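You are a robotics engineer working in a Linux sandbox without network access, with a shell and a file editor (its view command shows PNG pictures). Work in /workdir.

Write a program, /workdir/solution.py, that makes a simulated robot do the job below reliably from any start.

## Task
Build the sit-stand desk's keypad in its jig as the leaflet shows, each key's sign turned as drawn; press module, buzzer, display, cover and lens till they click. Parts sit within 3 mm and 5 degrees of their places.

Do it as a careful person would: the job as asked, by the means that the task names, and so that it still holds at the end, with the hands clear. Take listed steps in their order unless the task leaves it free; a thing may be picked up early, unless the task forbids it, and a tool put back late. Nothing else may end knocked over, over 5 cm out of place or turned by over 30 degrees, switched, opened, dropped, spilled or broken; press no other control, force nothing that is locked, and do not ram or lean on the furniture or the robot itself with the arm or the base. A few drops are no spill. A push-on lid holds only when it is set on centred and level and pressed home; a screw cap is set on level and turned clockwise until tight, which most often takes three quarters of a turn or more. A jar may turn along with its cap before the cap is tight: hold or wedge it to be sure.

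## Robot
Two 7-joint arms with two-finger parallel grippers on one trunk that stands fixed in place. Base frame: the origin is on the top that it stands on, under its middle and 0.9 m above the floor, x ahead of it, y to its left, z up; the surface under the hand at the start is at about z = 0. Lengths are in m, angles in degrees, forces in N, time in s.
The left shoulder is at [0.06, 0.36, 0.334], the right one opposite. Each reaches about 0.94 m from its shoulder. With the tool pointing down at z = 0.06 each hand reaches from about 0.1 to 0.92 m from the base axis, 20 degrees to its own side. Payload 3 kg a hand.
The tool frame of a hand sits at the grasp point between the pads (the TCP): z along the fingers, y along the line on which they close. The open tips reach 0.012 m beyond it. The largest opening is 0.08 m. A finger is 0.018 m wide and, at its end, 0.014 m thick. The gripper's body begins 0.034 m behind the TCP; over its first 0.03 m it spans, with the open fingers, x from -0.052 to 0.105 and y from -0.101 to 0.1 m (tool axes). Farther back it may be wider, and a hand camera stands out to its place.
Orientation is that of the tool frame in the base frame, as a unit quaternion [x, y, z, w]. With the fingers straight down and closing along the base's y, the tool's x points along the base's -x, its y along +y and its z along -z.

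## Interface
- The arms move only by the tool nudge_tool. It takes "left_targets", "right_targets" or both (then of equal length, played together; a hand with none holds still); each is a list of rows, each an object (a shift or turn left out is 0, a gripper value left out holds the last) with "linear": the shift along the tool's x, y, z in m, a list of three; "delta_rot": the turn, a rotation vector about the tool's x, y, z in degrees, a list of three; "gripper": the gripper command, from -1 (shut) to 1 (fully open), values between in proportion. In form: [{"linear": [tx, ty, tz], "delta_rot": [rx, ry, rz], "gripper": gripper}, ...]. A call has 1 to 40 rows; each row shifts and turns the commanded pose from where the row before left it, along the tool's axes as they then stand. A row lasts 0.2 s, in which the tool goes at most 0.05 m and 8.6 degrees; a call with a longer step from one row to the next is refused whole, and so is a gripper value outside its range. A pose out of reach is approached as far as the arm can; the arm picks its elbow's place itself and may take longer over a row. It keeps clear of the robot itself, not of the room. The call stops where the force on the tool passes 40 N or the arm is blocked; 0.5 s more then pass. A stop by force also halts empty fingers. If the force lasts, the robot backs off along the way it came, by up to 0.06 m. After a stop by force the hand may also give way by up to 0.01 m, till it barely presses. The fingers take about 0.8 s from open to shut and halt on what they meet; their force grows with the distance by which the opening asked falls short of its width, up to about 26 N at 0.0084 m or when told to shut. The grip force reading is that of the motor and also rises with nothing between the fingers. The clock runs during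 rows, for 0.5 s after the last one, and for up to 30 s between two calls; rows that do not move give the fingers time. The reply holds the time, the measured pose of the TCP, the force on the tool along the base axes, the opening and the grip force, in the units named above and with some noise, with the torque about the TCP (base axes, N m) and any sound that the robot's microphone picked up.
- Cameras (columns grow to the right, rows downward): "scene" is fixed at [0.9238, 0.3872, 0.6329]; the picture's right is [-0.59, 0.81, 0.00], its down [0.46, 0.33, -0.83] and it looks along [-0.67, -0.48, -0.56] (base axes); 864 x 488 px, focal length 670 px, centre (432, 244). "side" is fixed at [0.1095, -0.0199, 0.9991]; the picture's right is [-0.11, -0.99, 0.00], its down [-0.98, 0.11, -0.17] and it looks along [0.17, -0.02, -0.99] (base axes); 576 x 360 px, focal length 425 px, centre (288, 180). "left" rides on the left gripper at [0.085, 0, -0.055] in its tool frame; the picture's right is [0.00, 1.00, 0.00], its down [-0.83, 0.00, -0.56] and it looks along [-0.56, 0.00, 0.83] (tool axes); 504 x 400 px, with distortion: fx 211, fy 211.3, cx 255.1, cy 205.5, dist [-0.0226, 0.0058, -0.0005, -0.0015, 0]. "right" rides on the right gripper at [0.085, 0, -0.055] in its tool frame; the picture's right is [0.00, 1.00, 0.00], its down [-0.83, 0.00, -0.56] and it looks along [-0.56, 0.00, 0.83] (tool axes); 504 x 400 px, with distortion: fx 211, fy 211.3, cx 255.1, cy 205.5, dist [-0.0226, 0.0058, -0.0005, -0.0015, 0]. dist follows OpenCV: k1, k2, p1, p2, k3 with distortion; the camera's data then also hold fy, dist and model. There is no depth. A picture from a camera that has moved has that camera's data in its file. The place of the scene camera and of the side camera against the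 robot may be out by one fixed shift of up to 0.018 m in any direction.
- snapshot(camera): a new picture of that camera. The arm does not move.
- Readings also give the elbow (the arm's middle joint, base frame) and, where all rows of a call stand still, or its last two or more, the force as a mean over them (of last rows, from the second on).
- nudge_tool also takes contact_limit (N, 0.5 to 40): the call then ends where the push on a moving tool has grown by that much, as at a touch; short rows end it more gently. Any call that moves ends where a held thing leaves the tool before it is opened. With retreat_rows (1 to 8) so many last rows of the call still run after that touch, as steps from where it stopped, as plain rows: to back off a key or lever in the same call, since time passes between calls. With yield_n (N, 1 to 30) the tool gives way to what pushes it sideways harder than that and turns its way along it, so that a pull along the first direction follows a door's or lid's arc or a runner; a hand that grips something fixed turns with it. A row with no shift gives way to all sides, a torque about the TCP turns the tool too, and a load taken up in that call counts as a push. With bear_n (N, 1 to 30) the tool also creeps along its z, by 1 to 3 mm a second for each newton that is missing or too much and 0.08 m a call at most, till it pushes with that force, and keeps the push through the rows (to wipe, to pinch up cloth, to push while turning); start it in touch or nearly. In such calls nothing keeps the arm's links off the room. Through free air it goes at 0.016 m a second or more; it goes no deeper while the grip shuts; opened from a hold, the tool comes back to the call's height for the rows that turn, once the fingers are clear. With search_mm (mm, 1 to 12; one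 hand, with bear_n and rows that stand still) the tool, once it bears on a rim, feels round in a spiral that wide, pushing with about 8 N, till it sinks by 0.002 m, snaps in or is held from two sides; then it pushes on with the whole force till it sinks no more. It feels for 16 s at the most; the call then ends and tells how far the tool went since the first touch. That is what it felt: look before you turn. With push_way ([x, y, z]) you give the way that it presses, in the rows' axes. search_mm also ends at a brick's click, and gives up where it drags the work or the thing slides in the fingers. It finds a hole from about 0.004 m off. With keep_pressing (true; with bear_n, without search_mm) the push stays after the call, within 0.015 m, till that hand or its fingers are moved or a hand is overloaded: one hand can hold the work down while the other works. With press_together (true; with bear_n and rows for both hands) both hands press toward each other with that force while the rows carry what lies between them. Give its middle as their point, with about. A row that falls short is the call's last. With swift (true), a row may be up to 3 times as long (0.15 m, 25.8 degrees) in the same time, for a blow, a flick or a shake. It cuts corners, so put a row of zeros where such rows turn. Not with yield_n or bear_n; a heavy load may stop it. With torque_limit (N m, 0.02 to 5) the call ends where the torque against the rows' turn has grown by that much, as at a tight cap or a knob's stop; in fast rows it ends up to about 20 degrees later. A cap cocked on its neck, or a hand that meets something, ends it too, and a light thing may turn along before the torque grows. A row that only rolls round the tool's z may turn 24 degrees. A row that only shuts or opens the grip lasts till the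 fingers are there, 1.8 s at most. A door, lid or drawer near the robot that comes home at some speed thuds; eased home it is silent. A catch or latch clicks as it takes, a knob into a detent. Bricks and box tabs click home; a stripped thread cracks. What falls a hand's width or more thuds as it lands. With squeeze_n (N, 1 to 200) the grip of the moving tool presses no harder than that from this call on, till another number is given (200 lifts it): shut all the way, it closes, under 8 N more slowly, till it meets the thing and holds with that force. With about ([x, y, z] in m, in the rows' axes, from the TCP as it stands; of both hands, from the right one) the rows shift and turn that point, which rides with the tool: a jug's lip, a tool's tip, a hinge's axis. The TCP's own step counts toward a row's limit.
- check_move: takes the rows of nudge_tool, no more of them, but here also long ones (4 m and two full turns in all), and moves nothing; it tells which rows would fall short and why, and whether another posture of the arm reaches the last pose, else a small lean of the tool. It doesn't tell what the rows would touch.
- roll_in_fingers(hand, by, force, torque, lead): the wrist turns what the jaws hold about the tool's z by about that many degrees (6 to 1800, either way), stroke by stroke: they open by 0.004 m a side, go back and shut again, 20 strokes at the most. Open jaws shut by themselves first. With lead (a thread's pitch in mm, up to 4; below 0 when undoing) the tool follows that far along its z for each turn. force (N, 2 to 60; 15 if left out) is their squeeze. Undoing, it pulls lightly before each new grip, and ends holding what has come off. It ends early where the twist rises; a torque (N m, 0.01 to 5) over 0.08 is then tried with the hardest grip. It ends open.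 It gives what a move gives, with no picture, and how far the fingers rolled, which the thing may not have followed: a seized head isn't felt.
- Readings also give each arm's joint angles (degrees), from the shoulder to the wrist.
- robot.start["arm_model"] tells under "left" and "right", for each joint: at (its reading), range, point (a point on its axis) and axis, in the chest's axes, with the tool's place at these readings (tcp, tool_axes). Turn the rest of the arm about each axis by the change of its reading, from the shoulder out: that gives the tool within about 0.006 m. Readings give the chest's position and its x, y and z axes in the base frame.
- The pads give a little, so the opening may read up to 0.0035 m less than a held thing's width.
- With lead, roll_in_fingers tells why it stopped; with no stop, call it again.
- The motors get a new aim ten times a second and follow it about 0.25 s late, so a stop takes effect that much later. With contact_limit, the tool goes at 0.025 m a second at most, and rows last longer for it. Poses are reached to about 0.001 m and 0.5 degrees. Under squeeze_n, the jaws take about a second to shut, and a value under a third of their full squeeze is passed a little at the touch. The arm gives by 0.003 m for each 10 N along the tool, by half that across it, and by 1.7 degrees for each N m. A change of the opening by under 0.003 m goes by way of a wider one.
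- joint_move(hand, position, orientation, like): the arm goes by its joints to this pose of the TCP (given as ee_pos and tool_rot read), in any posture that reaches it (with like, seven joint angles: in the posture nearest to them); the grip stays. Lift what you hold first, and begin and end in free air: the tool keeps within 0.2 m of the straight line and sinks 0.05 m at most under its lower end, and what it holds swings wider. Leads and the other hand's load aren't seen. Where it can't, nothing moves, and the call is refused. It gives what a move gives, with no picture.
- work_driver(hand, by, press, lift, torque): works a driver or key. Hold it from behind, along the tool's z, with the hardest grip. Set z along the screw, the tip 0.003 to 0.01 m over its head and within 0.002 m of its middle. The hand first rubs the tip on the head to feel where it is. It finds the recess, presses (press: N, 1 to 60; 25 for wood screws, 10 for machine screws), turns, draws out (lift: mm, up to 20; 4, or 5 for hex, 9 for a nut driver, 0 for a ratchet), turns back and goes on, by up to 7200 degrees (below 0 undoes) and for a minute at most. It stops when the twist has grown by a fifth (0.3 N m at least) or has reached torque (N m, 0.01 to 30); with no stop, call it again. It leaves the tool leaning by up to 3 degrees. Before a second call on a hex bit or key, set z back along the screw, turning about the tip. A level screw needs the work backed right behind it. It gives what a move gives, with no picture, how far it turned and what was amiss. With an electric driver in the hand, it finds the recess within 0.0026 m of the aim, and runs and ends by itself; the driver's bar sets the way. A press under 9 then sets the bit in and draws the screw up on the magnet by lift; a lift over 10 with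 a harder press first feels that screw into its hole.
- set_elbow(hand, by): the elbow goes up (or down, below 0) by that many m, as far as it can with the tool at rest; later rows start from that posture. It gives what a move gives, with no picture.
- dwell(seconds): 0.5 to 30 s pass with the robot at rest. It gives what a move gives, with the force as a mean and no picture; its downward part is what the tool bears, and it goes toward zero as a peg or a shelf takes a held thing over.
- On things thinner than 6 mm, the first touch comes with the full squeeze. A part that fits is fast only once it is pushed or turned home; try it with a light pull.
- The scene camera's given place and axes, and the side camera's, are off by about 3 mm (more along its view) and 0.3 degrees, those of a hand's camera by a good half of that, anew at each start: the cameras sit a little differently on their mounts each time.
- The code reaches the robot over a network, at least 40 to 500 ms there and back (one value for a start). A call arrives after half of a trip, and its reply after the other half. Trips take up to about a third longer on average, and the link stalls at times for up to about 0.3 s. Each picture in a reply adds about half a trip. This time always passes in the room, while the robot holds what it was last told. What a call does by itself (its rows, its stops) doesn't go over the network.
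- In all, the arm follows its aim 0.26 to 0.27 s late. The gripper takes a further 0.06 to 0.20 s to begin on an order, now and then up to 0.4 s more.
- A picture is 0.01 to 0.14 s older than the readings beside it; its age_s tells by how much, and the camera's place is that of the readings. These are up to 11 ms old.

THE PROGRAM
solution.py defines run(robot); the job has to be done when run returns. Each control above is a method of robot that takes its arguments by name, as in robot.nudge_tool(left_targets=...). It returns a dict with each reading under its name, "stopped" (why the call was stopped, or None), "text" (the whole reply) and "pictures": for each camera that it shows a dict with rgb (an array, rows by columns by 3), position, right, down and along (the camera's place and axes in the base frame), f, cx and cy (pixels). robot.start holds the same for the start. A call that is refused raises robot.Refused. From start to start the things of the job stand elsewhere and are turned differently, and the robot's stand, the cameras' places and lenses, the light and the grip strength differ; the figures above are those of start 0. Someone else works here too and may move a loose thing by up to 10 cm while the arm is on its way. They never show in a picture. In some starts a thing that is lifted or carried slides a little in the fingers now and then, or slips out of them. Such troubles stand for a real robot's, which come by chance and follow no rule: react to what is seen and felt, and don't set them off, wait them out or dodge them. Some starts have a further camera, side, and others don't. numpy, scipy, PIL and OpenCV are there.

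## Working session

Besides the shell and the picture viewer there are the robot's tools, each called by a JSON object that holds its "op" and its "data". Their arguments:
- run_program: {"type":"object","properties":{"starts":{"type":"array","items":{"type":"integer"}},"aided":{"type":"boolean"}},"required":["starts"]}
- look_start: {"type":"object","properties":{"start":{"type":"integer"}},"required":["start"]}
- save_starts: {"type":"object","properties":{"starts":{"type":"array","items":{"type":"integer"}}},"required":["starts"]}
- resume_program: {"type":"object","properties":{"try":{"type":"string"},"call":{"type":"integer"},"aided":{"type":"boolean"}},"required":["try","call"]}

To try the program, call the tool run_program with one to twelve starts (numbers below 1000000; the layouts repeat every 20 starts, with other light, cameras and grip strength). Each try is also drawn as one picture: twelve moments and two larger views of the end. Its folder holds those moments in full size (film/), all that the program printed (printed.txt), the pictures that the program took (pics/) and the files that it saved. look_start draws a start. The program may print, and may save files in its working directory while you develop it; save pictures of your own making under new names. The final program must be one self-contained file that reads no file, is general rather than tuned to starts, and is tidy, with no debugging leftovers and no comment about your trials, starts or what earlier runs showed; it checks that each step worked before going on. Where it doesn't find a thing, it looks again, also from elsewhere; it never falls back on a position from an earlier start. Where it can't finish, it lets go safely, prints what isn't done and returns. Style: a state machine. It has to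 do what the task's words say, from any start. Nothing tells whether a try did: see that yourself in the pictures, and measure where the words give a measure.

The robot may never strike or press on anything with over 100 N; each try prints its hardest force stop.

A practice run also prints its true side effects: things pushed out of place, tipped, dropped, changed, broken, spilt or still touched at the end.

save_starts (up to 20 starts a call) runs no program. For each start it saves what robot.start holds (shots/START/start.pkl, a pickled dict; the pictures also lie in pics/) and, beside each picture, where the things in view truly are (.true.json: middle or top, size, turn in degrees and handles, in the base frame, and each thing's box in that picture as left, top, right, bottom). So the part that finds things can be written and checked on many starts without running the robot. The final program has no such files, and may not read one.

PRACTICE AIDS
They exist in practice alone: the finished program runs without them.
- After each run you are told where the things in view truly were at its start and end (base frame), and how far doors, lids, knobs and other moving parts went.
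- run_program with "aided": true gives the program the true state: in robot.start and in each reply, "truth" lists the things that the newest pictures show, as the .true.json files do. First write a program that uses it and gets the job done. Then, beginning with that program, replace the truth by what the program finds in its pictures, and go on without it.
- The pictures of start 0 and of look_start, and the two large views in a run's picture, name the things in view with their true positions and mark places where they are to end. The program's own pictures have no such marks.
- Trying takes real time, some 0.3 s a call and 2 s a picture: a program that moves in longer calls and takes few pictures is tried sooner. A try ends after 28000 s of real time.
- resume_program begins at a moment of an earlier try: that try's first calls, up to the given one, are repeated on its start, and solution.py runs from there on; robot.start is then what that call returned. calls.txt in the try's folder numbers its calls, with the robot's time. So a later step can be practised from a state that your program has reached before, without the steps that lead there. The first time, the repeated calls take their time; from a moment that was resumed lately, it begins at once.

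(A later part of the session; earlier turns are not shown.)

```bash
cd /workdir; cat src/e_bench.py src/f_arm.py
```

```text
# ---------------------------------------------------------------- the work place

TABLE = Block.of((-1000, 2000), (-2000, 2000), (-1000, TABLE_TOP / MM))
MAST = [Block.of((-50, 50), (-50, 50), (0, 62), round=True), Block.of((-5, 45), (-25, 25), (0, 900), round=True),
        Block.of((-40, 74), (-27, 27), (85, 110))]
SURROUNDINGS = [Block.of((-1000, 2000), (side * 610, side * 2000), (0, 100)) for side in (-1, 1)]
HAND = [Block.of((-24, 24), (-102, 102), (-50, -34)), Block.of((-33, 33), (-102, 102), (-110, -50)),
        Block.of((-52, -28), (-18, 18), (-82, -46)), Block.of((30, 112), (-26, 26), (-100, -46)),
        Block.of((-55, 55), (-55, 55), (-260, -100), round=True)]
# An arm keeps its fingers and these balls on its hand (x, y, z and radius in mm) out of the posts round each base.
BALLS = np.array([(x, y, z, 14.5) for x in (-7, 7) for y in range(-87, 88, 29) for z in (-45, -90)]
                 + [(x, y, z, radius) for y in (-12, 0, 12)
                    for x, z, radius in ((96, -49, 0), (107.5, -65, 0), (-47.5, -50.5, 7.5))]) * MM
SEARCH_ORDER = [(BOARD, COVER, FRAME), (LENS, DISPLAY, SIT, STAND, DOME), (MODULE, ARROW), (BUZZER,)]
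FOUND = 0.47        # the least score at which a thing counts as seen


@cache
def finger_skin(opening_mm):
    return np.concatenate([block.skin(2.5 * MM) for block in finger_blocks(opening_mm * MM)])


@cache
def hand_skin(opening_mm):
    """Points over the fingers and, with a margin, over the rest of the hand."""
    return np.concatenate([finger_skin(opening_mm)] + [block.at(np.eye(4), 1.5 * MM).skin(9 * MM) for block in HAND])


@cache
def hand_balls(opening_mm):
    fingers = np.concatenate([block.skin(6 * MM) for block in finger_blocks(opening_mm * MM)])
    return np.r_[BALLS, np.pad(fingers, ((0, 0), (0, 1)))]


def posts_round(base):
    """The foot and column of an arm, and the wider collar that sits a little off their axis."""
    collar = base + np.array([5.2, -6.4 * np.sign(base[1])]) * MM
    return [Block(make_pose([*centre, height * MM]), np.array([radius, radius, half]) * MM, round=True)
            for centre, radius, height, half in ((base, 72, 200, 200), (collar, 93.3, 96, 64.5))]


def hand_points(opening, held=None, grip=None):
    points = hand_skin(round(opening / MM))
    return points if held is None else np.r_[points, apply(grip, held.kind.shape.skin)]


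def clearance(points, blocks, enough):
    """The least distance between points and blocks, as far as it is less than enough."""
    points = points[np.argsort(points[:, 2])]
    for block in blocks:
        low, high = block.bounds
        near = points[:np.searchsorted(points[:, 2], high[2] + enough)]
        near = near[((near > low - enough) & (near < high + enough)).all(1)]
        if len(near):
            enough = min(enough, block.distance(near).min())
    return enough


def is_clear(points, blocks, margin):
    return clearance(points, blocks, margin) >= margin


class Bench:
    """What is known of the work place."""

    def __init__(self):
        self.mat = self.leaflet = self.jig = None
        self.risers = []
        self.loose = []
        self.built = {}         # for each step that is done, its part
        self.mistaken = []      # things that a closer look did not bear out
        self.least = FOUND      # the score that a thing needs; it is eased while a part stays unfound

    def assembly(self):
        return [] if self.jig is None else [Thing(JIG, self.jig), *self.built.values()]

    def place_of(self, step):
        """Where a step's part belongs, going by the part that guides it."""
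        keypad = self.jig
        for other, thing in self.built.items():
            if thing.kind is step.guide:
                keypad = thing.pose @ inverse(other.pose)
        return flat_pose([*keypad[:2, 3], BOARD_SEAT], yaw_of(keypad)) @ step.pose

    def line_up(self, guide, views, blocks):
        """Measures a guide anew, since the keypad has some play in its jig."""
        for thing in self.built.values():
            if thing.kind is guide:
                others = [block for other in self.built.values() if other is not thing for block in other.blocks(MM)]
                fit = fit_shape(guide.shape, thing.pose, views, (1, 1, 0.05, 0.02, 0.02, 0.3), (3, 2, 1.5), blocks + others)
                if fit.count > 40 and fit.score > 0.55:
                    thing.pose = fit.pose

    def measure_placed(self, step, views):
        """The part of a step as it lies at its place."""
        kind, shape = step.kind, step.kind.shape
        self.line_up(step.guide, views, shape.blocks_at(self.place_of(step), 2 * MM))
        place = self.place_of(step)
        blocks = [block for other, thing in self.built.items()
                  if other is not step and thing.kind not in (BOARD, COVER) for block in thing.blocks()]

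        def fit_from(start):
            return fit_shape(shape, slide(shape, start, views, 2 * MM, blocks).pose, views,
                             (1, 1, 1, 3, 3, 2), (3, 2, 1.5), blocks)

        fit = max((fit_from(shifted(place, rise * MM * Z)) for rise in (0, 2, 4, 6)),
                  key=lambda fit: fit.score - 10 * abs(fit.pose[2, 3] - place[2, 3]))
        turned = [fit_from(shape.turned(fit.pose, rotation)) for rotation in lookalikes(kind)[1:] if rotation[2, 2] > 0]
        fit = max([fit] + [other for other in turned if other.score > fit.score + 0.05], key=lambda fit: fit.score)
        return as_thing(kind, fit, views, blocks, 0.0)

    def record(self, step, pose):
        """Notes a step as done, with its part lying level at its seat."""
        height = self.place_of(step)[2, 3]
        self.built[step] = Thing(step.kind, flat_pose([*pose[:2, 3], height], yaw_of(pose)))

    def offset(self, step, thing):
        """How far a thing is from a step's place: sideways, upward, and its turn or tilt in degrees."""
        pose = inverse(self.place_of(step)) @ thing.pose
        yaw = wrap(yaw_of(pose), step.kind.period) if step.kind.period else 0
        return np.linalg.norm(pose[:2, 3]), pose[2, 3], max(abs(yaw), tilt_of(pose))

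    def is_on_place(self, step, thing):
        """Whether a thing lies over a step's place, if not yet home."""
        return np.less(self.offset(step, thing), (step.play * MM, 6 * MM, 20)).all()

    def solids(self, but=None):
        """The blocks of the jig and of all parts."""
        return [block for thing in self.assembly() + self.loose if thing is not but for block in thing.blocks()]

    def fixtures(self):
        """The blocks of all that is not to be moved."""
        standing = [block.at(np.eye(4), 3 * MM) for block in [*MAST, *SURROUNDINGS, self.leaflet] if block]
        built = [block for thing in self.assembly() for block in thing.blocks()]
        return [block for block in [TABLE, self.mat] if block] + self.risers + standing + built

    def obstacles(self, but=None):
        return self.fixtures() + [block for thing in self.loose if thing is not but for block in thing.blocks(MM)]

    def missing(self):
        kinds = [step.kind for step in STEPS if step not in self.built]
        for thing in self.loose:
            if thing.kind in kinds:
                kinds.remove(thing.kind)
        return kinds

    def beyond_mat(self, place):
        """How far a place lies outside the mat's outline, and the direction away from the mat."""
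        distances = self.mat.distance(np.r_[place[:2], -1] + MM * np.array([NEITHER, X, Y]))
        return distances[0], unit(np.r_[distances[1:] - distances[0], 0])

    def ground(self):
        """The table, and the mat as far as it surely reaches."""
        return [TABLE, self.mat.at(np.eye(4), -3 * MM * (X + Y))]

    def supports(self, kind, place, but=None):
        """The levels and slopes on which a thing may rest at a place."""
        radius = np.linalg.norm(kind.shape.size[:2]) / 2 + 6 * MM
        slopes = (12, 24) if kind.small else (4, 9)
        beyond, outward = self.beyond_mat(place)
        found = []
        if beyond < radius:
            found += [(MAT_TOP, NEITHER)] + [(MAT_TOP + RISER, NEITHER)] * (kind in RISERS)
        if beyond > -radius:
            found.append((TABLE_TOP, NEITHER))
        if abs(beyond) < radius:
            found += [(TABLE_TOP, np.cross(Z, outward) * slope) for slope in slopes]
        tops = {round(block.pose[2, 3] + block.half[2], 3) for block in self.solids(but) + self.risers
                if block.distance(np.r_[place[:2], block.pose[2, 3]][None])[0] < 0.6 * radius}
        found += [(top, NEITHER) for top in tops]
        if tops:
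            found += [(level, axis * slopes[0] * 1.5) for level in (found[0][0], *sorted(tops)[:2])
                      for axis in (X, Y, -X, -Y)]
        return found

    def restings(self, kind, eye, point, rotation, but=None):
        """The poses in which a thing may rest whose top is seen from an eye toward a point."""
        poses = []
        for level, slope in self.supports(kind, point, but):
            leaning = turn(slope) @ rotation
            top = 2 * apply(kind.shape.resting(point, leaning, level), kind.shape.centre)[2] - level
            place = eye + (point - eye) * (eye[2] - top) / (eye[2] - point[2])
            poses.append(kind.shape.resting(place, leaning, level))
        return poses

    def lookalike_risers(self, kind):
        """The wooden risers have much the colour and the width of a dome on its side."""
        return [block.at(np.eye(4), 3 * MM) for block in self.risers if kind is DOME]

    def is_lookalike_rim(self, thing):
        """So has the jig's rim."""
        beyond = (np.abs(apply(inverse(self.jig), thing.centre)) - JIG.body.half)[:2].max()
        return thing.kind is DOME and abs(thing.pose[2, 2]) < 0.7 and -12 * MM < beyond < 2 * MM

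    def guesses(self, kind, count, views, top, taken):
        taken = taken + self.lookalike_risers(kind)
        sightings = [sighting for rest in rests_of(kind) for sighting in top.candidates(kind, rest, count, taken)]
        guesses = [recognise(kind, self.restings(kind, eye, point, rotation), best_views(point, views), self.ground())
                   for eye, point, rotation in sightings if best_views(point, views)]
        return [guess for guess in guesses if not self.is_lookalike_rim(guess)]

    def find_jig(self, views):
        """The jig's rough pose, from single pictures, since the cameras are not yet matched to each other."""
        fits = [fit_shape(JIG.shape, make_pose(point, rotation), [view], (4, 4, 3, 0.5, 0.5, 2), (6, 4, 3, 2, 1.5))
                for _, point, rotation in TopView(views, JIG_TOP).candidates(JIG, np.eye(3), 3, [self.leaflet])
                for view in best_views(point, views)]
        best = max(fits, key=lambda fit: fit.evidence, default=None)
        if best is None or best.score < 0.55:
            return None
        return flat_pose([*best.pose[:2, 3], JIG_TOP], -90 + wrap(yaw_of(best.pose) + 90, 180))

    def search(self, views, kinds, on_things=False):
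        """Looks for one thing for each entry of kinds, and adds those that it finds."""
        top, kinds = TopView(views, 17 * MM), list(kinds)
        for group in SEARCH_ORDER:
            covered = [thing for thing in self.assembly() + self.loose if not on_things or thing.kind.small]
            taken = [self.leaflet] + [block for thing in covered for block in thing.blocks(-2 * MM * on_things)]
            guesses = [guess for kind in group if kind in kinds
                       for guess in self.guesses(kind, kinds.count(kind) + 1 + 2 * kind.small, views, top, taken)]
            for guess in sorted(guesses, key=lambda guess: -guess.score):
                others = [thing for thing in self.assembly() + self.loose if thing.kind is not FRAME or not on_things]
                refuted = any(thing.kind is guess.kind and np.linalg.norm(thing.centre - guess.centre) < 8 * MM
                              for thing in self.mistaken)
                if (guess.score > self.least and guess.kind in kinds
                        and not refuted and not any(map(guess.overlaps, others))):
                    kinds.remove(guess.kind)
                    self.add(guess)

    def add(self, thing):
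        self.loose.append(thing)
        if thing.kind in RISERS and abs(thing.pose[2, 3] - MAT_TOP - RISER) < 2 * MM and tilt_of(thing.pose) < 2:
            if self.beyond_mat(thing.centre)[0] < 0 and np.linalg.norm(thing.centre - self.jig[:3, 3]) > 0.06:
                self.risers += [block.at(thing.pose) for block in RISERS[thing.kind]]

    def measure(self, thing, views):
        """Measures a loose thing anew from close pictures, or forgets it if they do not show it."""
        kind, centre = thing.kind, thing.centre
        blocks = self.solids(but=thing)
        upright = [turn(Z, yaw_of(thing.pose))] if tilt_of(thing.pose) < 45 else []
        starts = [thing.pose] + [kind.shape.resting(centre, rotation, level) for rotation in upright
                                 for level, slope in self.supports(kind, centre, thing) if not slope.any()]
        best = recognise(kind, starts, views, self.ground(), blocks, 4 * MM, thing.tint)
        if best.score < 0.6 or tilt_of(best.pose) > 5:
            top = TopView(views, centre[2] + kind.shape.size[2] / 2, centre, kind.shape.size[0] / 2 + 0.03)
            for rest in rests_of(kind):
                for eye, point, rotation in top.candidates(kind, rest, 1, blocks + self.lookalike_risers(kind)):
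                    starts = self.restings(kind, eye, point, rotation, thing)
                    guess = recognise(kind, starts, views, self.ground(), blocks, 4 * MM)
                    if guess.score > best.score + 0.03 and not self.is_lookalike_rim(guess):
                        best = guess
        if best.score > self.least:
            thing.pose, thing.score, thing.tint = best.pose, best.score, best.tint
        else:
            self.forget(thing)

    def forget(self, thing):
        self.loose.remove(thing)
        self.mistaken.append(thing)

    def drop_vanished(self, views):
        """Forgets the loose things that the pictures should show and do not."""
        for thing in list(self.loose):
            near = [view for view in best_views(thing.centre, views) if np.linalg.norm(view.eye - thing.centre) < 0.2]
            if near:
                fit = fit_shape(thing.kind.shape, thing.pose, near, (2, 2, 1, 2, 2, 3), blocks=self.solids(but=thing))
                if fit.count > 30 and fit.score < 0.25:
                    self.forget(thing)


# ---------------------------------------------------------------- arms

DOWN = np.diag([-1.0, 1.0, -1.0])
GIVE = 0.3 * MM         # of the arm, along the tool, for each newton
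WRIST_BACK, WRIST_ASIDE = 0.21, 0.088       # where the wrist lies from the TCP
FOLDED, STRETCHED = 0.215, 0.8              # how near to the shoulder and how far from it the wrist gets
ROOMY = 0.35                                # how far from the base the wrist turns freely
EASY_POSTURE = [0, -10, 0, 140, 0, 50, 0]


class Trouble(Exception):
    """A step did not go as planned; the job takes it up again."""


def tool_pose(position, yaw, pitch=0.0):
    """The tool pointing down; a pitch above zero lifts the camera's side."""
    return make_pose(position, turn(Z, yaw) @ turn(Y, pitch) @ DOWN)


def looking_at(point, yaw, pitch, distance):
    """The tool pose from which the hand's camera looks straight at a point."""
    tool = tool_pose(NEITHER, yaw, pitch)
    return shifted(tool, point - apply(tool @ CAMERA, distance * Z))


def backed_off(tool, distance):
    return shifted(tool, -distance * tool[:3, 2])


class Arm:
    """One arm: keeps track of its commanded pose and turns poses into rows."""

    def __init__(self, robot, side, sounds):
        self.robot, self.side, self.sounds = robot, side, sounds
        self.sign = 1 if side == 'left' else -1
        start = robot.start
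        self.shoulder = np.array(start['chest position']) + start['arm_model'][side]['point'][0]
        self.bases = self.shoulder[:2] * [[1, 1], [1, -1]]
        self.posts = [posts_round(base) for base in self.bases]
        self.rest = tool_pose((0.3, 0.62 * self.sign, 0.2), 0)
        self.stood_back = 0     # degrees by which the idle arm is turned backward from its rest
        self.mount = Mount()
        self.read(start)
        self.aim, self.width = self.pose, self.opening

    def read(self, reply):
        self.stopped = reply.get('stopped') or ''
        self.pose = make_pose(reply[self.side + '_ee_pos'],
                              Rotation.from_quat(reply[self.side + '_tool_rot']).as_matrix())
        self.opening = reply[self.side + '_opening']
        self.force = np.array(reply[self.side + '_force'])
        self.joints = reply[self.side + '_joint angles']
        self.sounds += re.findall('snap|click|pop', str(reply.get('heard')))

    @property
    def resting(self):
        return self.stood_back > 0 or gap_between(self.pose, self.rest)[0] < 0.03

    @property
    def holds(self):
        """Whether the fingers still stand as far apart as the thing that they took is wide."""
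        return self.opening > self.width - 4 * MM

    @property
    def wound_up(self):
        """Whether the upper arm or the forearm is rolled so far round that little is in reach."""
        return max(abs(self.joints[2]), abs(self.joints[4])) > 110

    def wrist(self, pose):
        """A pose as yaw, lean and twist; the yaw is counted the way that the wrist can get there."""
        lean = swing(-Z, pose[:3, 2])
        yaw = yaw_of(make_pose(rotation=turn(-lean) @ pose[:3, :3] @ DOWN))
        reach = pose[:3, 3] - self.shoulder
        middle = np.degrees(np.arctan2(reach[1], reach[0])) - 45 * self.sign
        return middle + wrap(yaw - middle), lean, abs(wrap(yaw - middle))

    def effort(self, pose):
        """How awkward it is for the arm to work at a pose and to rise from it; beyond 10 it is not worth trying."""
        reach = apply(pose, -WRIST_BACK * Z) - self.shoulder
        risen = reach + Z * np.clip(-reach[2], 0, 0.05)

        def passes(post):
            along = np.clip((post - self.bases[0]) @ reach[:2] / (reach[:2] @ reach[:2]), 0, 1)
            return np.linalg.norm(self.bases[0] + along * reach[:2] - post)

        fold = (risen @ risen + WRIST_ASIDE ** 2 - FOLDED ** 2) / (
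            2 * WRIST_ASIDE * np.sqrt(risen @ risen - (risen @ pose[:3, 2]) ** 2 + 1e-9))
        if fold < 0.5 or np.linalg.norm(reach) > STRETCHED or passes(MAST[1].pose[:2, 3]) < 0.1:
            return np.inf
        tightness = (max(0, 1.1 - fold) / 0.18, max(0, 0.195 - passes(self.bases[1])) / 0.018)
        return (np.square(tightness).sum() + (self.wrist(pose)[2] / 150) ** 4
                + ((np.linalg.norm(reach[:2]) - 0.44) / 0.3) ** 2)

    def crowding(self, pose, opening):
        """A cost like the effort, for a hand that comes near the base of either arm."""
        nearest = np.linalg.norm(self.bases - pose[:2, 3], axis=1).argmin()
        if np.linalg.norm(pose[:2, 3] - self.bases[nearest]) > 0.26:
            return 0.0
        balls = hand_balls(round(opening / MM))
        room = min((post.distance(apply(pose, balls[:, :3])) - balls[:, 3]).min() for post in self.posts[nearest])
        return (max(0, 4 * MM - room) / (1.5 * MM)) ** 2

    def strain(self, pose, opening):
        return self.effort(pose) + self.crowding(pose, opening)

    def roomy(self, pose):
        """The pose, moved so far from the arm's own base that the hand is free to rise and to turn."""
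        away = (apply(pose, -WRIST_BACK * Z) - self.shoulder) * [1, 1, 0]
        return shifted(pose, unit(away) * max(0, ROOMY - np.linalg.norm(away)))

    def course(self, start, goal):
        """Points from start to goal: a straight line, bent where it comes near the arm's own base."""
        points = np.linspace(start, goal, 41) - self.shoulder
        radii = np.hypot(points[:, 0], points[:, 1])
        points[:, :2] *= np.maximum(1, min(ROOMY, radii[0], radii[-1]) / radii)[:, None]
        return points + self.shoulder

    def path(self, start, goals, step, turn_step=7.5):
        poses = []
        for goal in goals:
            (yaw0, lean0, _), (yaw1, lean1, _) = self.wrist(start), self.wrist(goal)
            distance, angle = gap_between(start, goal)
            if angle < 30 and distance < 0.1:
                yaw1 = yaw0 + wrap(yaw1 - yaw0)
            course = self.course(start[:3, 3], goal[:3, 3])
            length = 40 * np.linalg.norm(np.diff(course, axis=0), axis=1).max()
            sweep = abs(yaw1 - yaw0) + np.linalg.norm(lean1 - lean0)
            count = max(1, int(np.ceil(max(length / step, sweep / turn_step) - 1e-6)))
            for t in np.arange(1, count + 1) / count:
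                rotation = turn(lean0 + t * (lean1 - lean0)) @ turn(Z, yaw0 + t * (yaw1 - yaw0)) @ DOWN
                poses.append(make_pose([np.interp(40 * t, np.arange(41), c) for c in course.T], rotation))
            start = goal
        return poses

    @staticmethod
    def rows(start, poses):
        steps = [inverse(a) @ b for a, b in zip([start] + poses, poses)]
        return [{'linear': s[:3, 3].tolist(), 'delta_rot': turn_of(s[:3, :3]).tolist()} for s in steps]

    def send(self, rows, end, **options):
        """Runs rows that should end at a pose. Tells whether they did."""
        reply = self.robot.nudge_tool(**{self.side + '_targets': rows}, **options)
        self.read(reply)
        distance, angle = gap_between(self.pose, end)
        self.aim = end if not self.stopped and distance < 3 * MM and angle < 1 else self.pose
        return not self.stopped and distance < 12 * MM and angle < 4

    def move(self, *goals, step=0.04, **options):
        poses = self.path(self.aim, goals, step)
        for first in range(0, len(poses), 40):
            piece = poses[first:first + 40]
            if not self.send(self.rows(self.aim, piece), piece[-1], **options):
                return False
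        return True

    def can_reach(self, *goals):
        paths = (self.path(self.aim, goals, 0.04 * scale, 7.5 * scale) for scale in (1, 2, 4, 8))
        rows = self.rows(self.aim, next(poses for poses in paths if len(poses) <= 40))
        try:
            reply = self.robot.check_move(**{self.side + '_targets': rows})
        except self.robot.Refused:
            return False
        return 'short' not in reply['text']

    def move_by_joints(self, goal):
        """Goes to a pose in free air, into an easy posture."""
        orientation = Rotation.from_matrix(goal[:3, :3]).as_quat().tolist()
        try:
            self.read(self.robot.set_elbow(hand=self.side, by=0.3))
            self.read(self.robot.joint_move(hand=self.side, position=goal[:3, 3].tolist(),
                                            orientation=orientation, like=EASY_POSTURE))
        except self.robot.Refused as refusal:
            print(f'The {self.side} arm keeps its posture: {refusal}')
        self.aim = self.pose

    def stand_back(self, angle):
        """Turns the idle arm about its base, which takes its shoulder out of the other arm's way."""
        base = make_pose(self.shoulder)
        if angle != self.stood_back:
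            self.move(*[base @ flat_pose(NEITHER, part * self.sign) @ inverse(base) @ self.rest
                        for part in np.linspace(self.stood_back, angle, 5)[1:]])
        self.stood_back = angle

    def settle(self, goal, gains=(0.7, 0.45, 0.3)):
        """Brings the tool onto a goal close by. It lands with some scatter, so the corrections fade."""
        for gain in gains:
            miss = goal[:3, 3] - self.pose[:3, 3]
            twist = turn_of(goal[:3, :3] @ self.pose[:3, :3].T)
            self.move(make_pose(self.aim[:3, 3] + gain * miss, turn(gain * twist) @ self.aim[:3, :3]))

    def feel(self, shift, limit=3, step=2 * MM):
        """Shifts the tool slowly. Tells whether it got there without a touch."""
        return self.move(shifted(self.aim, shift), step=step, contact_limit=limit)

    def bear(self, force, shifts=(NEITHER,) * 8, **options):
        """Pushes along the fingers with a force while the tool shifts, then eases off where it has got to."""
        self.send([{'linear': (shift @ self.aim[:3, :3]).tolist()} for shift in shifts], self.aim,
                  bear_n=force, **options)
        if not self.stopped:
            push = max(0.0, -self.force @ self.pose[:3, 2])
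            self.send([{'linear': [0, 0, -GIVE * push]}], self.pose)

    def wiggle(self, centre, radius):
        """Bears lightly on the work and circles round a place, so that a part on a rim drops in."""
        circle = [centre + radius * turn(Z, angle) @ X for angle in range(0, 361, 30)]
        self.bear(3, np.diff([self.pose[:3, 3], *[centre] * 3, *circle, *[centre] * 3], axis=0) * [1, 1, 0])

    def set_width(self, width):
        self.width = float(np.clip(width, 0, FULL_OPENING))
        self.send([{'gripper': 2 * self.width / FULL_OPENING - 1}, {}, {}], self.aim)

    def grip(self):
        """Closes the fingers gently on a thing, and then with the full squeeze."""
        self.send([{'gripper': -1}], self.aim, squeeze_n=6)
        self.send([{'gripper': -1}, {}], self.aim, squeeze_n=200)

    def look(self):
        picture = self.robot.snapshot(camera=self.side)['pictures'][self.side]
        return View(picture, self.pose, self.width, self.mount)
```

```bash
cd /workdir; cat src/g_plan.py
```

```text
# ---------------------------------------------------------------- planning grasps and routes

HOVER = 35 * MM                 # how far from a grasp the hand stops to look
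CORRIDOR = (1, 0.6, 0.4, 0.25, 0.12)        # shares of that way, at which it is checked for room
CARRY_HEIGHT = 46 * MM          # of the lowest point of hand and load
LEAST_HEIGHT = 34 * MM          # the same, where the arm has no room to rise
PITCHES = np.arange(-26, 51, 2)
LEANS = (0, -26, -18, -10, 10, 20, 30, 38, 44, 49)
DEPTHS = (6, 8.5, 10, 11.2, 12.2, 13)       # mm from a thing's middle back to the TCP
SLIPS = (0, -15, 15, -30, 30, -45, 45)      # mm by which the pads may sit off a long thing's middle
WIDEST = 0.066
PAD = 9 * MM                    # half the width of a finger


@dataclass(eq=False)
class Plan:
    arm: Arm
    thing: Thing
    grasp: np.ndarray
    cost: float
    risk: float = 0                     # the share of the cost that comes of a poor hold or a strained arm
    spares: tuple = (14, 7)             # mm by which the fingers may open wider than the thing
    opening: float = 0                  # of the fingers as they come down
    seat: np.ndarray = None             # the thing's pose on the keypad; None if it is only to be laid down better
    seating: np.ndarray = None          # the tool's pose as it puts the thing in
    bar: float = 0                      # the width of a bar by which the thing is taken

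    @property
    def tools(self):
        return [self.grasp] if self.seat is None else [self.seating, self.grasp]


def upright_grasp(kind, yaw, slip=0):
    """The tool's pose in the frame of a part that it holds from above, some mm off its middle."""
    return tool_pose((0, 0, kind.tips * MM + TIP), yaw) @ make_pose(slip * MM * X)


def grip_of(thing, tool):
    """The thing's pose in the tool frame once the pads have squared it."""
    grip = inverse(tool) @ thing.pose
    axes = grip[:3, :3].T
    if thing.kind.body.round and abs(axes[2, 1]) < 0.7:
        axis = Y - axes[2] * axes[2, 1]
    else:
        axis = max([*axes, *-axes], key=lambda axis: axis[1])
    rotation, centre = turn(swing(axis, Y)), apply(grip, thing.kind.shape.centre)
    return make_pose(centre * [1, 0, 1] - rotation @ centre, rotation) @ grip


def width_in(kind, grip):
    """How wide a thing is between the pads."""
    points = apply(grip, kind.shape.skin)
    between = (np.abs(points[:, 0]) < PAD) & (points[:, 2] < TIP)
    return 2 * np.abs(points[between, 1]).max(initial=0)


def bite_in(kind, grip):
    """How far inside their rims both pads touch a thing."""
    x, y, z = apply(grip, kind.sides).T
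    inside = np.minimum(PAD - np.abs(x), TIP - z)
    return min(inside[y > y.max() - 0.1 * MM].max(), inside[y < y.min() + 0.1 * MM].max())


def best_pitch(grip):
    """The pitch at which the hand lays a held thing down most nearly upright, and the tilt that remains."""
    ups = np.sin(np.radians(PITCHES)) * grip[0, 2] - np.cos(np.radians(PITCHES)) * grip[2, 2]
    tilts = np.degrees(np.arccos(np.clip(ups, -1, 1)))
    best = (tilts + 0.2 * np.abs(PITCHES)).argmin()
    return PITCHES[best], tilts[best]


def inward(pose):
    """The pose moved to the open middle of the work place."""
    return make_pose((0.37, np.clip(pose[1, 3], -0.2, 0.2), pose[2, 3]), pose[:3, :3])


def closing_lines(thing):
    """The directions along which the fingers can close on a thing, each with a cost."""
    axes = thing.pose[:3, :3].T
    if not thing.kind.body.round:
        exact = [axis for axis, size in zip(axes, thing.kind.shape.size) if size < WIDEST]
    elif abs(axes[2, 2]) > 0.8:
        exact = [turn(axes[2], angle) @ axes[0] for angle in range(0, 180, 15)]
    else:
        exact = [unit(np.cross(Z, axes[2])), axes[2]]
    lines = []
    for line in exact:
        level = unit(line * [1, 1, 0])
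        if abs(line[2]) < 0.55:
            lines += [(line, 0.0)] + [(level, 1.0)] * int(abs(line[2]) > 0.1)
            if not thing.kind.body.round or abs(axes[2, 2]) <= 0.8:
                lines += [(turn(Z, skew) @ level, 4.0) for skew in (-18, 18)]
    return lines


def holds_on(thing):
    """Plain tool poses in which the pads close on a thing, each with a cost."""
    kind = thing.kind
    point = apply(thing.pose, kind.body.pose[:3, 3])
    floor = apply(thing.pose, kind.shape.skin)[:, 2].min() - RISER * (kind in RISERS)
    for (line, cost), sign, pitch in itertools.product(closing_lines(thing), (1, -1), LEANS if kind.small else (0,)):
        across = sign * line
        along = turn(across, pitch) @ unit(across * across[2] - Z)
        front = np.cross(across, along)
        middle = make_pose(point + 0.8 * PAD * front * front[2], np.c_[front, across, along])
        for slip, depth in itertools.product((0,) if kind.small else SLIPS, DEPTHS):
            grasp = middle @ make_pose(np.array([slip, 0, -depth]) * MM)
            if grasp[2, 3] + TIP * along[2] - PAD * abs(front[2]) > floor - 2 * MM:
                yield grasp, cost + abs(pitch) / 60 + depth / 50 + abs(slip) / 30


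def rate_hold(kind, grip):
    """The cost of the tilt with which a held thing comes down, and the risk of too small a bite."""
    laying, tilt = best_pitch(grip)
    bite = bite_in(kind, grip) / MM
    return max(0, tilt - 15) / 5 + abs(laying) / 60, max(0, 3.5 + kind.body.round - bite) + 8 * max(0, 1.7 - bite)


class Planner:
    """Finds grasps, places and routes that touch nothing."""

    def __init__(self, bench, arms):
        self.bench, self.arms = bench, arms

    def fits(self, tool, opening, obstacles, held=None, grip=None, margin=0.4 * MM):
        return is_clear(apply(tool, hand_points(opening, held, grip)), obstacles, margin)

    def opening_for(self, plan, obstacles):
        """How far to open the fingers for a plan's grasp; None if there is no room for it."""
        thing, grasp = plan.thing, plan.grasp
        width = plan.bar or width_in(thing.kind, inverse(grasp) @ thing.pose)
        own = [] if plan.bar else thing.blocks()
        for opening in width + np.array(plan.spares) * MM:
            if (opening <= FULL_OPENING and self.fits(grasp, opening, obstacles + own)
                    and all(self.fits(backed_off(grasp, share * HOVER), opening, obstacles) for share in CORRIDOR)):
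                closed = plan.bar or width_in(thing.kind, grip_of(thing, grasp))
                if all(self.fits(grasp, less, obstacles) for less in np.linspace(closed, width, 3)):
                    return opening
        return None

    def detour(self, arm, grasp):
        """The cost of getting to a grasp from where the arm is."""
        distance, angle = gap_between(arm.pose, backed_off(grasp, HOVER))
        if distance < 0.012 and angle < 12:
            return -1.5 + angle / 20
        return 0.5 * distance + angle / 500 + 0.4 * arm.resting

    def has_room(self, step, tool, width):
        """Whether the hand can let a part go at its place."""
        lifted = shifted(tool, Z * MM * max(0, step.floor + 1 - step.kind.tips))
        return 0 < width < WIDEST and self.fits(lifted, width + 6 * MM, self.bench.obstacles())

    def seatings(self, step):
        """The tool poses in which the hand has room to put a part in, by their yaw and slip on the part."""
        kind, place = step.kind, self.bench.place_of(step)
        if any(thing.overlaps(Thing(kind, place)) for thing in self.bench.loose):
            return {}
        grasps = {(yaw, slip): upright_grasp(kind, yaw, slip)
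                  for yaw in range(0, 360, 90 if kind.period else 30) for slip in ((0, -3, 3) if kind.small else SLIPS)}
        return {key: place @ grasp for key, grasp in grasps.items()
                if self.has_room(step, place @ grasp, width_in(kind, inverse(grasp)))}

    def plans(self, step, things):
        """Series of plans that bring a step on, from the plainest to the riskiest."""
        seatings = self.seatings(step)
        direct = self.direct_plans(step, things, seatings)
        yield self.with_room(direct)
        if not seatings:
            place = Thing(step.kind, self.bench.place_of(step))
            things = [thing for thing in self.bench.loose if thing.distance_to(place) < 0.03]
        plain, tight = cache(self.shifting_plans), cache(self.tight_plans)

        def within(risk, make_plans, things, *more):
            return [plan for thing in things for plan in make_plans(thing, *more) if plan.risk < risk]

        for risk in (4, 12):
            if step.kind.small or not seatings or risk > 4:
                yield self.with_room(within(risk, plain, things))
                yield self.with_room(within(risk, tight, things))
            others = self.in_the_way(direct + within(risk, plain, things) + within(risk, tight, things, True))
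            yield self.with_room(within(risk, plain, others))
            yield self.with_room(within(risk, tight, others))

    def with_room(self, plans):
        """Those of the plans for whose grasp there is room, the best first."""
        obstacles = cache(self.bench.obstacles)
        for plan in sorted(plans, key=lambda plan: plan.cost):
            plan.opening = self.opening_for(plan, obstacles(plan.thing))
            if plan.opening:
                yield plan

    def in_the_way(self, plans):
        """The fewest and smallest loose things that have to go before there is room for one of the plans."""
        fixed = self.bench.fixtures()
        hopeful = (plan for plan in sorted(plans, key=lambda plan: plan.cost) if self.opening_for(plan, fixed))
        crowds = [[other for other in self.bench.loose
                   if other is not plan.thing and not self.opening_for(plan, other.blocks(MM))]
                  for plan in itertools.islice(hopeful, 30)]
        return min(filter(None, crowds), key=lambda crowd: sum(other.kind.shape.size[0] for other in crowd), default=[])

    def direct_plans(self, step, things, seatings):
        """Plans in which the hand takes a part and puts it straight in.

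        Where room is short, the hand grips a little higher or off the middle, or sets down aside of a long part.
        """
        kind, plans = step.kind, []
        offsets = [np.array([0, aside, -lift]) for aside in ((0,) if kind.small else (0, -7, 7, -11, 11))
                   for lift in (0, 0.8, 1.6)]
        for arm in self.arms:
            efforts = {key: arm.effort(tool) + 0.5 * (key[0] % 180 != 0) for key, tool in seatings.items()}
            easiest = sorted((key for key in efforts if efforts[key] < 10), key=efforts.get)
            for thing, yaw, slip in itertools.product([thing for thing in things if tilt_of(thing.pose) < 35],
                                                      range(0, 360, 90 if kind.period else 15),
                                                      {slip for _, slip in easiest}):
                grasp = thing.pose @ upright_grasp(kind, yaw, slip)
                strain = arm.strain(grasp, kind.shape.size[1] + 10 * MM)
                cost = strain + self.detour(arm, grasp) + abs(slip) / (2.5 if kind.small else 15)
                keys = [key for key in easiest if key[1] == slip and (key[0] - yaw) % (kind.period or 1) == 0]
                plans += [Plan(arm, thing, grasp @ make_pose(offset * MM), cost + efforts[key] + np.abs(offset) @ [0, 0.2, 1],
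                               seat=step.pose @ flat_pose(NEITHER, key[0] - yaw), seating=seatings[key])
                          for key in keys[:4] if strain < 4 for offset in offsets]
        return plans

    def bar_plans(self, thing):
        """Plans in which the fingers reach into two key holes, to shift a long part by the bar between them."""
        if thing.kind not in BARS or tilt_of(thing.pose) > 15:
            return []
        at, width = BARS[thing.kind]
        grasps = [thing.pose @ make_pose(at * X) @ upright_grasp(thing.kind, yaw) for yaw in (90, 270)]
        return [Plan(arm, thing, grasp, arm.effort(grasp) + self.detour(arm, grasp), arm.effort(grasp),
                     spares=(11,), bar=width) for arm in self.arms for grasp in grasps]

    def shifting_plans(self, thing):
        """Plans in which the hand takes a thing any way it can, to lay it down free and more upright."""
        plans = self.bar_plans(thing)
        for grasp, cost in holds_on(thing):
            tilt, risk = rate_hold(thing.kind, grip_of(thing, grasp))
            for arm in self.arms:
                strain = arm.strain(grasp, thing.kind.shape.size[1] + 14 * MM)
                plans.append(Plan(arm, thing, grasp, cost + tilt + risk + strain + self.detour(arm, grasp), risk + strain))
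        return plans

    def tight_plans(self, thing, alone=False):
        """Shifting plans for a small thing in a tight spot, or for that spot without the other loose things.

        From each side, the grasp with the most room is sought. The pads may hold the thing by their rim, and the
        hand may be set aside of it, so that one finger sweeps it to the middle as the fingers close.
        """
        kind, centre = thing.kind, thing.centre
        obstacles = [block for block in (self.bench.fixtures() if alone else self.bench.obstacles(but=thing))
                     if block.distance(centre[None])[0] < 0.18]

        def plans_at(values):
            yaw, pitch, slip, aside, depth, spare = values
            aside -= np.clip(aside, -15, 15)        # so that the search also finds the plain, centred grasp
            grasp = tool_pose(centre, yaw, pitch) @ make_pose(np.array([slip, aside, -depth]) * MM)
            grip, loose = grip_of(thing, grasp), inverse(grasp) @ thing.pose
            opening, closed = width_in(kind, loose) + spare * MM, width_in(kind, grip)
            points = np.r_[hand_points(opening), finger_skin(round(closed / MM))]
            room = min(clearance(apply(grasp, points), obstacles, 1.5 * MM), FULL_OPENING + 1.5 * MM - opening) / MM
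            cost, risk = rate_hold(kind, grip)
            risk += (abs(aside) / 30 + (aside != 0) * (0.5 + risk) + max(0, 8 - spare) / 3
                     + 1.5 - room + 20 * max(0, 0.6 - room) + (gap_between(grip, loose)[1] / 15) ** 2
                     + max(self.arms[0].crowding(grasp, width) for width in (opening, closed)))
            efforts = [min(arm.effort(grasp), 30) for arm in self.arms]
            return [Plan(arm, thing, grasp, cost / 3 + risk + effort, risk + effort, (spare,))
                    for arm, effort in zip(self.arms, efforts)]

        plans = []
        for yaw in range(0, 360, 60) if kind.small else ():
            ranges = [(yaw, yaw + 60), (-32, 58), (-14, 10), (-48, 48), (4, 15), (3, 10)]
            best = differential_evolution(lambda values: min(plan.cost for plan in plans_at(values)), ranges,
                                          maxiter=40, popsize=7, tol=0, seed=0, polish=False)
            plans += plans_at(best.x)
        for plan in plans:
            plan.cost += self.detour(plan.arm, plan.grasp)
        return plans

    def layings(self, arm, held, grip, opening):
        """Tool poses that lay a held thing down on a free spot of the mat, the best first."""
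        bench, shape = self.bench, held.kind.shape
        spots = np.array([[x, y, MAT_TOP + 4 * MM] for x in np.arange(0.22, 0.47, 0.015)
                          for y in np.arange(-0.36, 0.37, 0.02)])
        room = np.min([block.distance(spots) for block in bench.solids() + bench.risers + [bench.leaflet]]
                      + [-bench.mat.distance(spots - Z) + 0.01], axis=0)
        worth = np.minimum(room, 0.06) - 0.1 * np.abs(spots[:, :2] - (0.36, 0.05 * arm.sign)).sum(1)
        spots = [spots[i] for i in np.argsort(-worth) if room[i] > shape.size[1] / 2 + 0.012]
        things = [block for block in bench.obstacles() if block is not TABLE and block is not bench.mat]
        points = hand_points(opening + 0.01, held, grip)
        for pitch in best_pitch(grip)[0] * np.array([1, 0.8, 0.5]):
            turned = [tool_pose(NEITHER, yaw, pitch) for yaw in range(0, 360, 30 if held.kind.small else 90)]
            turned = [shifted(tool, -np.r_[apply(tool @ grip, shape.centre)[:2], apply(tool, points)[:, 2].min()])
                      for tool in turned]
            for spot in spots:
                tools = [shifted(tool, spot - 4 * MM * Z) for tool in turned]
                tools = [tool for tool in tools if arm.effort(tool) < 2.5
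                         and bench.mat.distance(apply(tool @ grip, shape.skin) - Z).max() < -3 * MM
                         and is_clear(apply(tool, points), things, 3 * MM)]
                yield from sorted(tools, key=arm.effort)[:2]

    def is_free_way(self, arm, start, goals, points, margin=4 * MM):
        obstacles = self.bench.obstacles()
        return all(is_clear(apply(pose, points), obstacles, margin) for pose in arm.path(start, goals, 0.025, 12)[:-1])

    def routes(self, arm, goal, opening, held=None, grip=None):
        """Lists of poses by which the hand gets to a goal, the lowest and shortest first."""
        points = hand_points(opening, held, grip)

        def raised(pose, height):
            return shifted(pose, Z * max(0, height - apply(pose, points)[:, 2].min()))

        for height in CARRY_HEIGHT + np.array([0, 0.03, 0.09]) + 0.02 * (held is not None and not held.kind.small):
            first, last = raised(arm.aim, height), raised(goal, height)
            ways = [[first, *by_way, last]
                    for by_way in ([], [inward(first)], [inward(last)], [inward(first), inward(last)])]
            if not all(np.array_equal(arm.roomy(pose), pose) for pose in (first, last)):
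                ways.insert(0, [raised(arm.aim, LEAST_HEIGHT), arm.roomy(first), arm.roomy(last), raised(goal, LEAST_HEIGHT)])
            for way in ways:
                if self.is_free_way(arm, way[0], way[1:], points):
                    yield [*way, goal]
```

```bash
cd /workdir; sed -n 1,300p src/h_job.py
```

```text
# ---------------------------------------------------------------- the job

# Where each hand's camera looks straight down from, for the left arm; the right one is its mirror image.
SURVEY_SPOTS = [(0.36, 0.38), (0.26, 0.28), (0.23, 0.19), (0.23, 0.08), (0.23, -0.03),
                (0.41, -0.03), (0.41, 0.08), (0.41, 0.19), (0.41, 0.30)]
SCAN_SHIFTS = (0.0, -0.025, 0.025, 0.05)        # of these spots, each time that they are gone over
OVERHEAD = 34       # the pitch at which the camera looks straight down
SAME_POSE, LIKE_POSE = (2 * MM, 3), (4 * MM, 20)        # in distance and degrees
COVERS = {FRAME: (DOME,), COVER: (ARROW, SIT, STAND)}


class State(Enum):
    CLEAR_VIEW = auto()
    FIND_LEAFLET = auto()
    SURVEY = auto()
    NEXT_STEP = auto()
    REVIEW = auto()
    SEARCH = auto()
    CHOOSE_GRASP = auto()
    RECONSIDER = auto()
    INSPECT = auto()
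    PICK = auto()
    CARRY = auto()
    INSERT = auto()
    LAY_DOWN = auto()
    CHECK = auto()
    PRESS = auto()
    RECOVER = auto()
    LEAVE = auto()
    END = auto()


# How often a state may come up within one step before the job gives up.
LIMITS = {State.SURVEY: 3, State.SEARCH: 24, State.RECONSIDER: 4, State.INSPECT: 30, State.INSERT: 12,
          State.LAY_DOWN: 12, State.CHECK: 16, State.RECOVER: 12}


class Job:
    """The state machine. Each state is a method of the same name that returns the next state."""

    def __init__(self, robot):
        self.sounds = []                    # of catches, since the step began
        self.arms = [Arm(robot, side, self.sounds) for side in ('right', 'left')]
        self.bench = Bench()
        self.planner = Planner(self.bench, self.arms)
        self.step = self.plan = None
        self.held = self.grip = None        # the thing in the hand, and its pose in the tool frame
        self.inspected = None               # the thing that was last measured from close by
        self.placed = None                  # the thing that lies at the step's place and is yet to be checked
        self.astray = None                  # where a thing was last, if it has just gone missing
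        self.barred = []                    # arms and tool poses that went wrong or are out of reach
        self.unmovable = []                 # things for which there was no other spot
        self.sag = 0.0                      # how far the held thing seems to have slid toward the fingertips
        self.scans = self.looks = self.misses = self.presses = 0
        self.scan_shifts = itertools.cycle(SCAN_SHIFTS)
        self.visits = Counter()

    def run(self):
        state = State.CLEAR_VIEW
        while state is not State.END:
            self.visits[state] += 1
            if self.visits[state] > LIMITS.get(state, np.inf):
                state = State.LEAVE
            try:
                state = getattr(self, state.name.lower())()
            except Trouble as trouble:
                print(f'{self.step.kind.name if self.step else "Preparing"}: {trouble}')
                state = State.RECOVER

    @property
    def latched(self):
        """Whether the step's part has clicked home, and has not popped out of its catch since."""
        return bool(self.sounds) and self.sounds[-1] != 'pop'

    # -------- moving and looking

    def use(self, arm):
        """Puts the other arm out of the way."""
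        if arm is not self.arm:
            self.park()
            self.arm = arm
            arm.stand_back(0)

    def park(self):
        if not self.arm.resting:
            self.loosen()
            self.travel(self.arm.rest)

    def go(self, *goals, **options):
        if not self.arm.move(*goals, **options):
            raise Trouble(self.arm.stopped or 'the hand did not arrive')

    def reach(self, goal):
        """Takes the hand to a goal by the first free route that the arm can follow. Tells whether it got there."""
        arm = self.arm
        for failed in range(3):
            routes = self.planner.routes(arm, goal, arm.width, self.held, self.grip)
            route = next((route for route in itertools.islice(routes, failed, 6) if arm.can_reach(*route)), None)
            if route is None:
                break
            if arm.move(*route):
                return True
            if arm.stopped:
                raise Trouble(arm.stopped)
        return False

    def travel(self, goal):
        if not self.reach(goal):
            self.unwind()
            if not self.reach(goal):
                raise Trouble('no free way for the hand')

    def unwind(self):
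        """Works the hand up and out into the open as far as the arm lets it, and there takes up an easy posture."""
        arm, points = self.arm, hand_points(self.arm.width, self.held, self.grip)
        middle = tool_pose((0.38, 0.15 * arm.sign, 0.3), 0)
        onward = [lambda pose: shifted(pose, 0.05 * Z), arm.roomy, inward,
                  lambda pose: make_pose(middle[:3, 3], pose[:3, :3])]
        for further in onward * 2:
            goal = further(arm.aim)
            if (gap_between(arm.aim, middle)[0] > 0.05 and gap_between(arm.aim, goal)[0] > 5 * MM
                    and self.planner.is_free_way(arm, arm.aim, [goal, goal], points, MM)):
                arm.move(goal)
        if arm.pose[2, 3] > 0.15:
            arm.move_by_joints(middle)

    def loosen(self):
        if self.arm.wound_up:
            self.unwind()

    def can_work_at(self, tool):
        arm, above = self.arm, backed_off(tool, HOVER)
        idle = next(other for other in self.arms if other is not arm)
        if idle.resting and np.linalg.norm((apply(tool, -WRIST_BACK * Z) - idle.shoulder)[:2]) < 0.2:
            idle.stand_back(110)
        return any(arm.can_reach(by_way(arm.aim), by_way(above), above, tool) for by_way in (arm.roomy, inward))

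    def is_barred(self, plan):
        return (plan.seat is None and plan.thing in self.unmovable
                or any(arm is plan.arm and np.less(gap_between(pose, tool), near).all()
                       for arm, pose, near in self.barred for tool in plan.tools))

    def is_in_reach(self, plan):
        self.use(plan.arm)
        for tool in [plan.grasp] if self.inspected is plan.thing else plan.tools:
            if not self.can_work_at(tool):
                self.barred.append((plan.arm, tool, SAME_POSE))
                return False
        return True

    def look_from(self, poses):
        """A picture from the first of the poses that the hand can take; the list is empty if there is none."""
        for pose in poses:
            if (self.arm.strain(pose, self.arm.width) < 3
                    and self.planner.fits(pose, self.arm.width, self.bench.obstacles(), margin=5 * MM)
                    and self.can_work_at(pose) and self.reach(pose)):
                return [self.arm.look()]
        return []

    def look_at(self, point, pitch):
        yaw = self.arm.wrist(self.arm.aim)[0]
        return self.look_from(looking_at(point, yaw + more, pitch, 0.14) for more in (0, 90, -90))

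    def second_look(self, point, tool):
        """A picture of a point from another side than the camera has with the tool at a pose."""
        yaw, lean, _ = self.arm.wrist(tool)
        pitch = lean @ turn(Z, yaw) @ Y
        pitches = [other for other in (25, 10, 0, 40, -10) if abs(other - pitch) > 18]
        poses = [looking_at(point, yaw + more, other, distance)
                 for more in (0, 30, -30) for other in pitches for distance in (0.14, 0.17)]
        return self.look_from(poses + [backed_off(tool, 2.5 * HOVER)])

    def scan(self):
        """Pictures of the whole work place, taken by both hands."""
        views, shift = [], next(self.scan_shifts)
        for arm in sorted(self.arms, key=lambda arm: arm.resting):
            self.use(arm)
            if arm.width < 0.07:
                arm.set_width(FULL_OPENING)
            own = []
            for x, y in SURVEY_SPOTS:
                own += self.look_from(looking_at((x + more, (y + shift) * arm.sign, 0), -90 * arm.sign, OVERHEAD, 0.21)
                                      for more in (0, 0.03, 0.06, -0.03))
            if own:
                arm.mount.balance(own)
            views += own
        if not views:
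            raise Trouble('the hands cannot look over the work place')
        return views

    def look_around(self, point):
        if self.arm.width < 0.05:
            self.arm.set_width(FULL_OPENING)
        yaws = self.arm.wrist(self.arm.aim)[0], -90 * self.arm.sign
        return [view for shift in (0.05 * Y, -0.05 * Y)
                for view in self.look_from(looking_at(point + shift + more * X, yaw, OVERHEAD, 0.17)
                                           for more in (0, -0.05, 0.05) for yaw in yaws)]

    def calibrate(self):
        """Measures the jig and how the working hand's camera sits, from several sides."""
        arm, bench, views = self.arm, self.bench, []
        for yaw, pitch, distance in ((90, 30, 0.16), (90, 0, 0.13), (180, 0, 0.13), (0, -10, 0.15), (0, 30, 0.16)):
            views += self.look_from([looking_at(bench.jig[:3, 3], -yaw * arm.sign, pitch, distance)])
        fit = fit_shape(JIG.shape, bench.jig, views, (5, 5, 0.1, 0.1, 0.1, 2), (8, 6, 4, 3, 2, 1.5), mount=arm.mount)
        if len(views) < 2 or fit.score < 0.65 - 0.05 * self.visits[State.SURVEY]:
            raise Trouble('the jig cannot be measured')
        return fit.pose

    # -------- states: getting to know the work place

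    def clear_view(self):
        for arm in self.arms:
            self.arm = arm
            arm.stand_back(0)
            x, y, z = arm.pose[:3, 3]
            self.go(tool_pose((x, y, max(z, 0.35)), 0), tool_pose((min(x, 0.38), y, 0.35), 0), arm.rest)
            if arm.opening < 0.075:
                arm.set_width(FULL_OPENING)
        return State.FIND_LEAFLET

    def find_leaflet(self):
        for arm, pitch in itertools.product(self.arms, (-10, -20)):
            self.use(arm)
            views = [view for y in (0.12, -0.08)
                     for view in self.look_from([tool_pose((0.34, y * arm.sign, 0.22), 0, pitch)])]
            self.bench.leaflet = len(views) == 2 and locate_leaflet(*views) or None
            if self.bench.leaflet:
                return State.SURVEY
        print('The leaflet is not to be seen.')
        return State.LEAVE

    def survey(self):
        bench = self.bench
        views = self.scan()
        bench.mat = locate_mat(views)
        bench.jig = bench.mat and bench.find_jig(views)
        if bench.jig is None:
            return State.SURVEY
        jigs = []
        for arm in sorted(self.arms, key=lambda arm: arm.resting):
            self.use(arm)
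            jigs.append(self.calibrate())
        bench.jig = flat_pose([*np.mean(jigs, axis=0)[:2, 3], JIG_TOP], np.mean([yaw_of(jig) for jig in jigs]))
        for view in views:
            view.remount()
        bench.mat = locate_mat(views)
        bench.search(views, bench.missing())
        return State.NEXT_STEP

    def next_step(self):
        self.step = next((step for step in STEPS if step not in self.bench.built), None)
        self.visits.clear()
        self.sounds.clear()
        self.barred, self.unmovable, self.scans, self.presses = [], [], 0, 0
        self.bench.least = FOUND
        if self.step is None:
            return State.LEAVE
        self.loosen()
        return State.REVIEW if self.step.kind in COVERS else State.CHOOSE_GRASP

    def review(self):
        """Looks over the parts that only lie in their places, before the next one covers them."""
        bench, arm = self.bench, self.arm
        steps = [step for step in bench.built if step.kind in COVERS[self.step.kind]]
        middle = np.mean([bench.place_of(step)[:3, 3] for step in steps], axis=0)
        if arm.width < 0.05:
            arm.set_width(0.06)
        views = self.look_at(middle, OVERHEAD) + self.look_at(middle, 5)
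        for step in steps if views else ():
            thing = bench.measure_placed(step, views)
            if thing.score < 0.3 or np.greater(bench.offset(step, thing), (2.5 * MM, 2.5 * MM, 8)).any():
                print(f'{step.kind.name}: it is no longer in its place')
                del bench.built[step]
                bench.loose += [thing] * (thing.score > FOUND)
        return State.CHOOSE_GRASP if all(step in bench.built for step in steps) else State.NEXT_STEP

    def search(self):
        """Looks for the missing parts: around where one went astray, or else everywhere."""
        bench, point = self.bench, self.astray
        self.astray = self.inspected = None
        if point is None and self.scans == len(SCAN_SHIFTS):
            print(f'The {self.step.kind.name} is not to be found.')
            return State.LEAVE
        self.loosen()
        if point is None:
            bench.least = FOUND - 0.03 * self.scans
            self.scans += 1
            views = self.scan()
        else:
            views = self.look_around(point)
        if views:
            bench.drop_vanished(views)
            if point is None and self.scans % 2 == 0:
                bench.mistaken.clear()
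            for on_things in (False, True):
                bench.search(views, bench.missing(), on_things)
        return State.CHOOSE_GRASP
```

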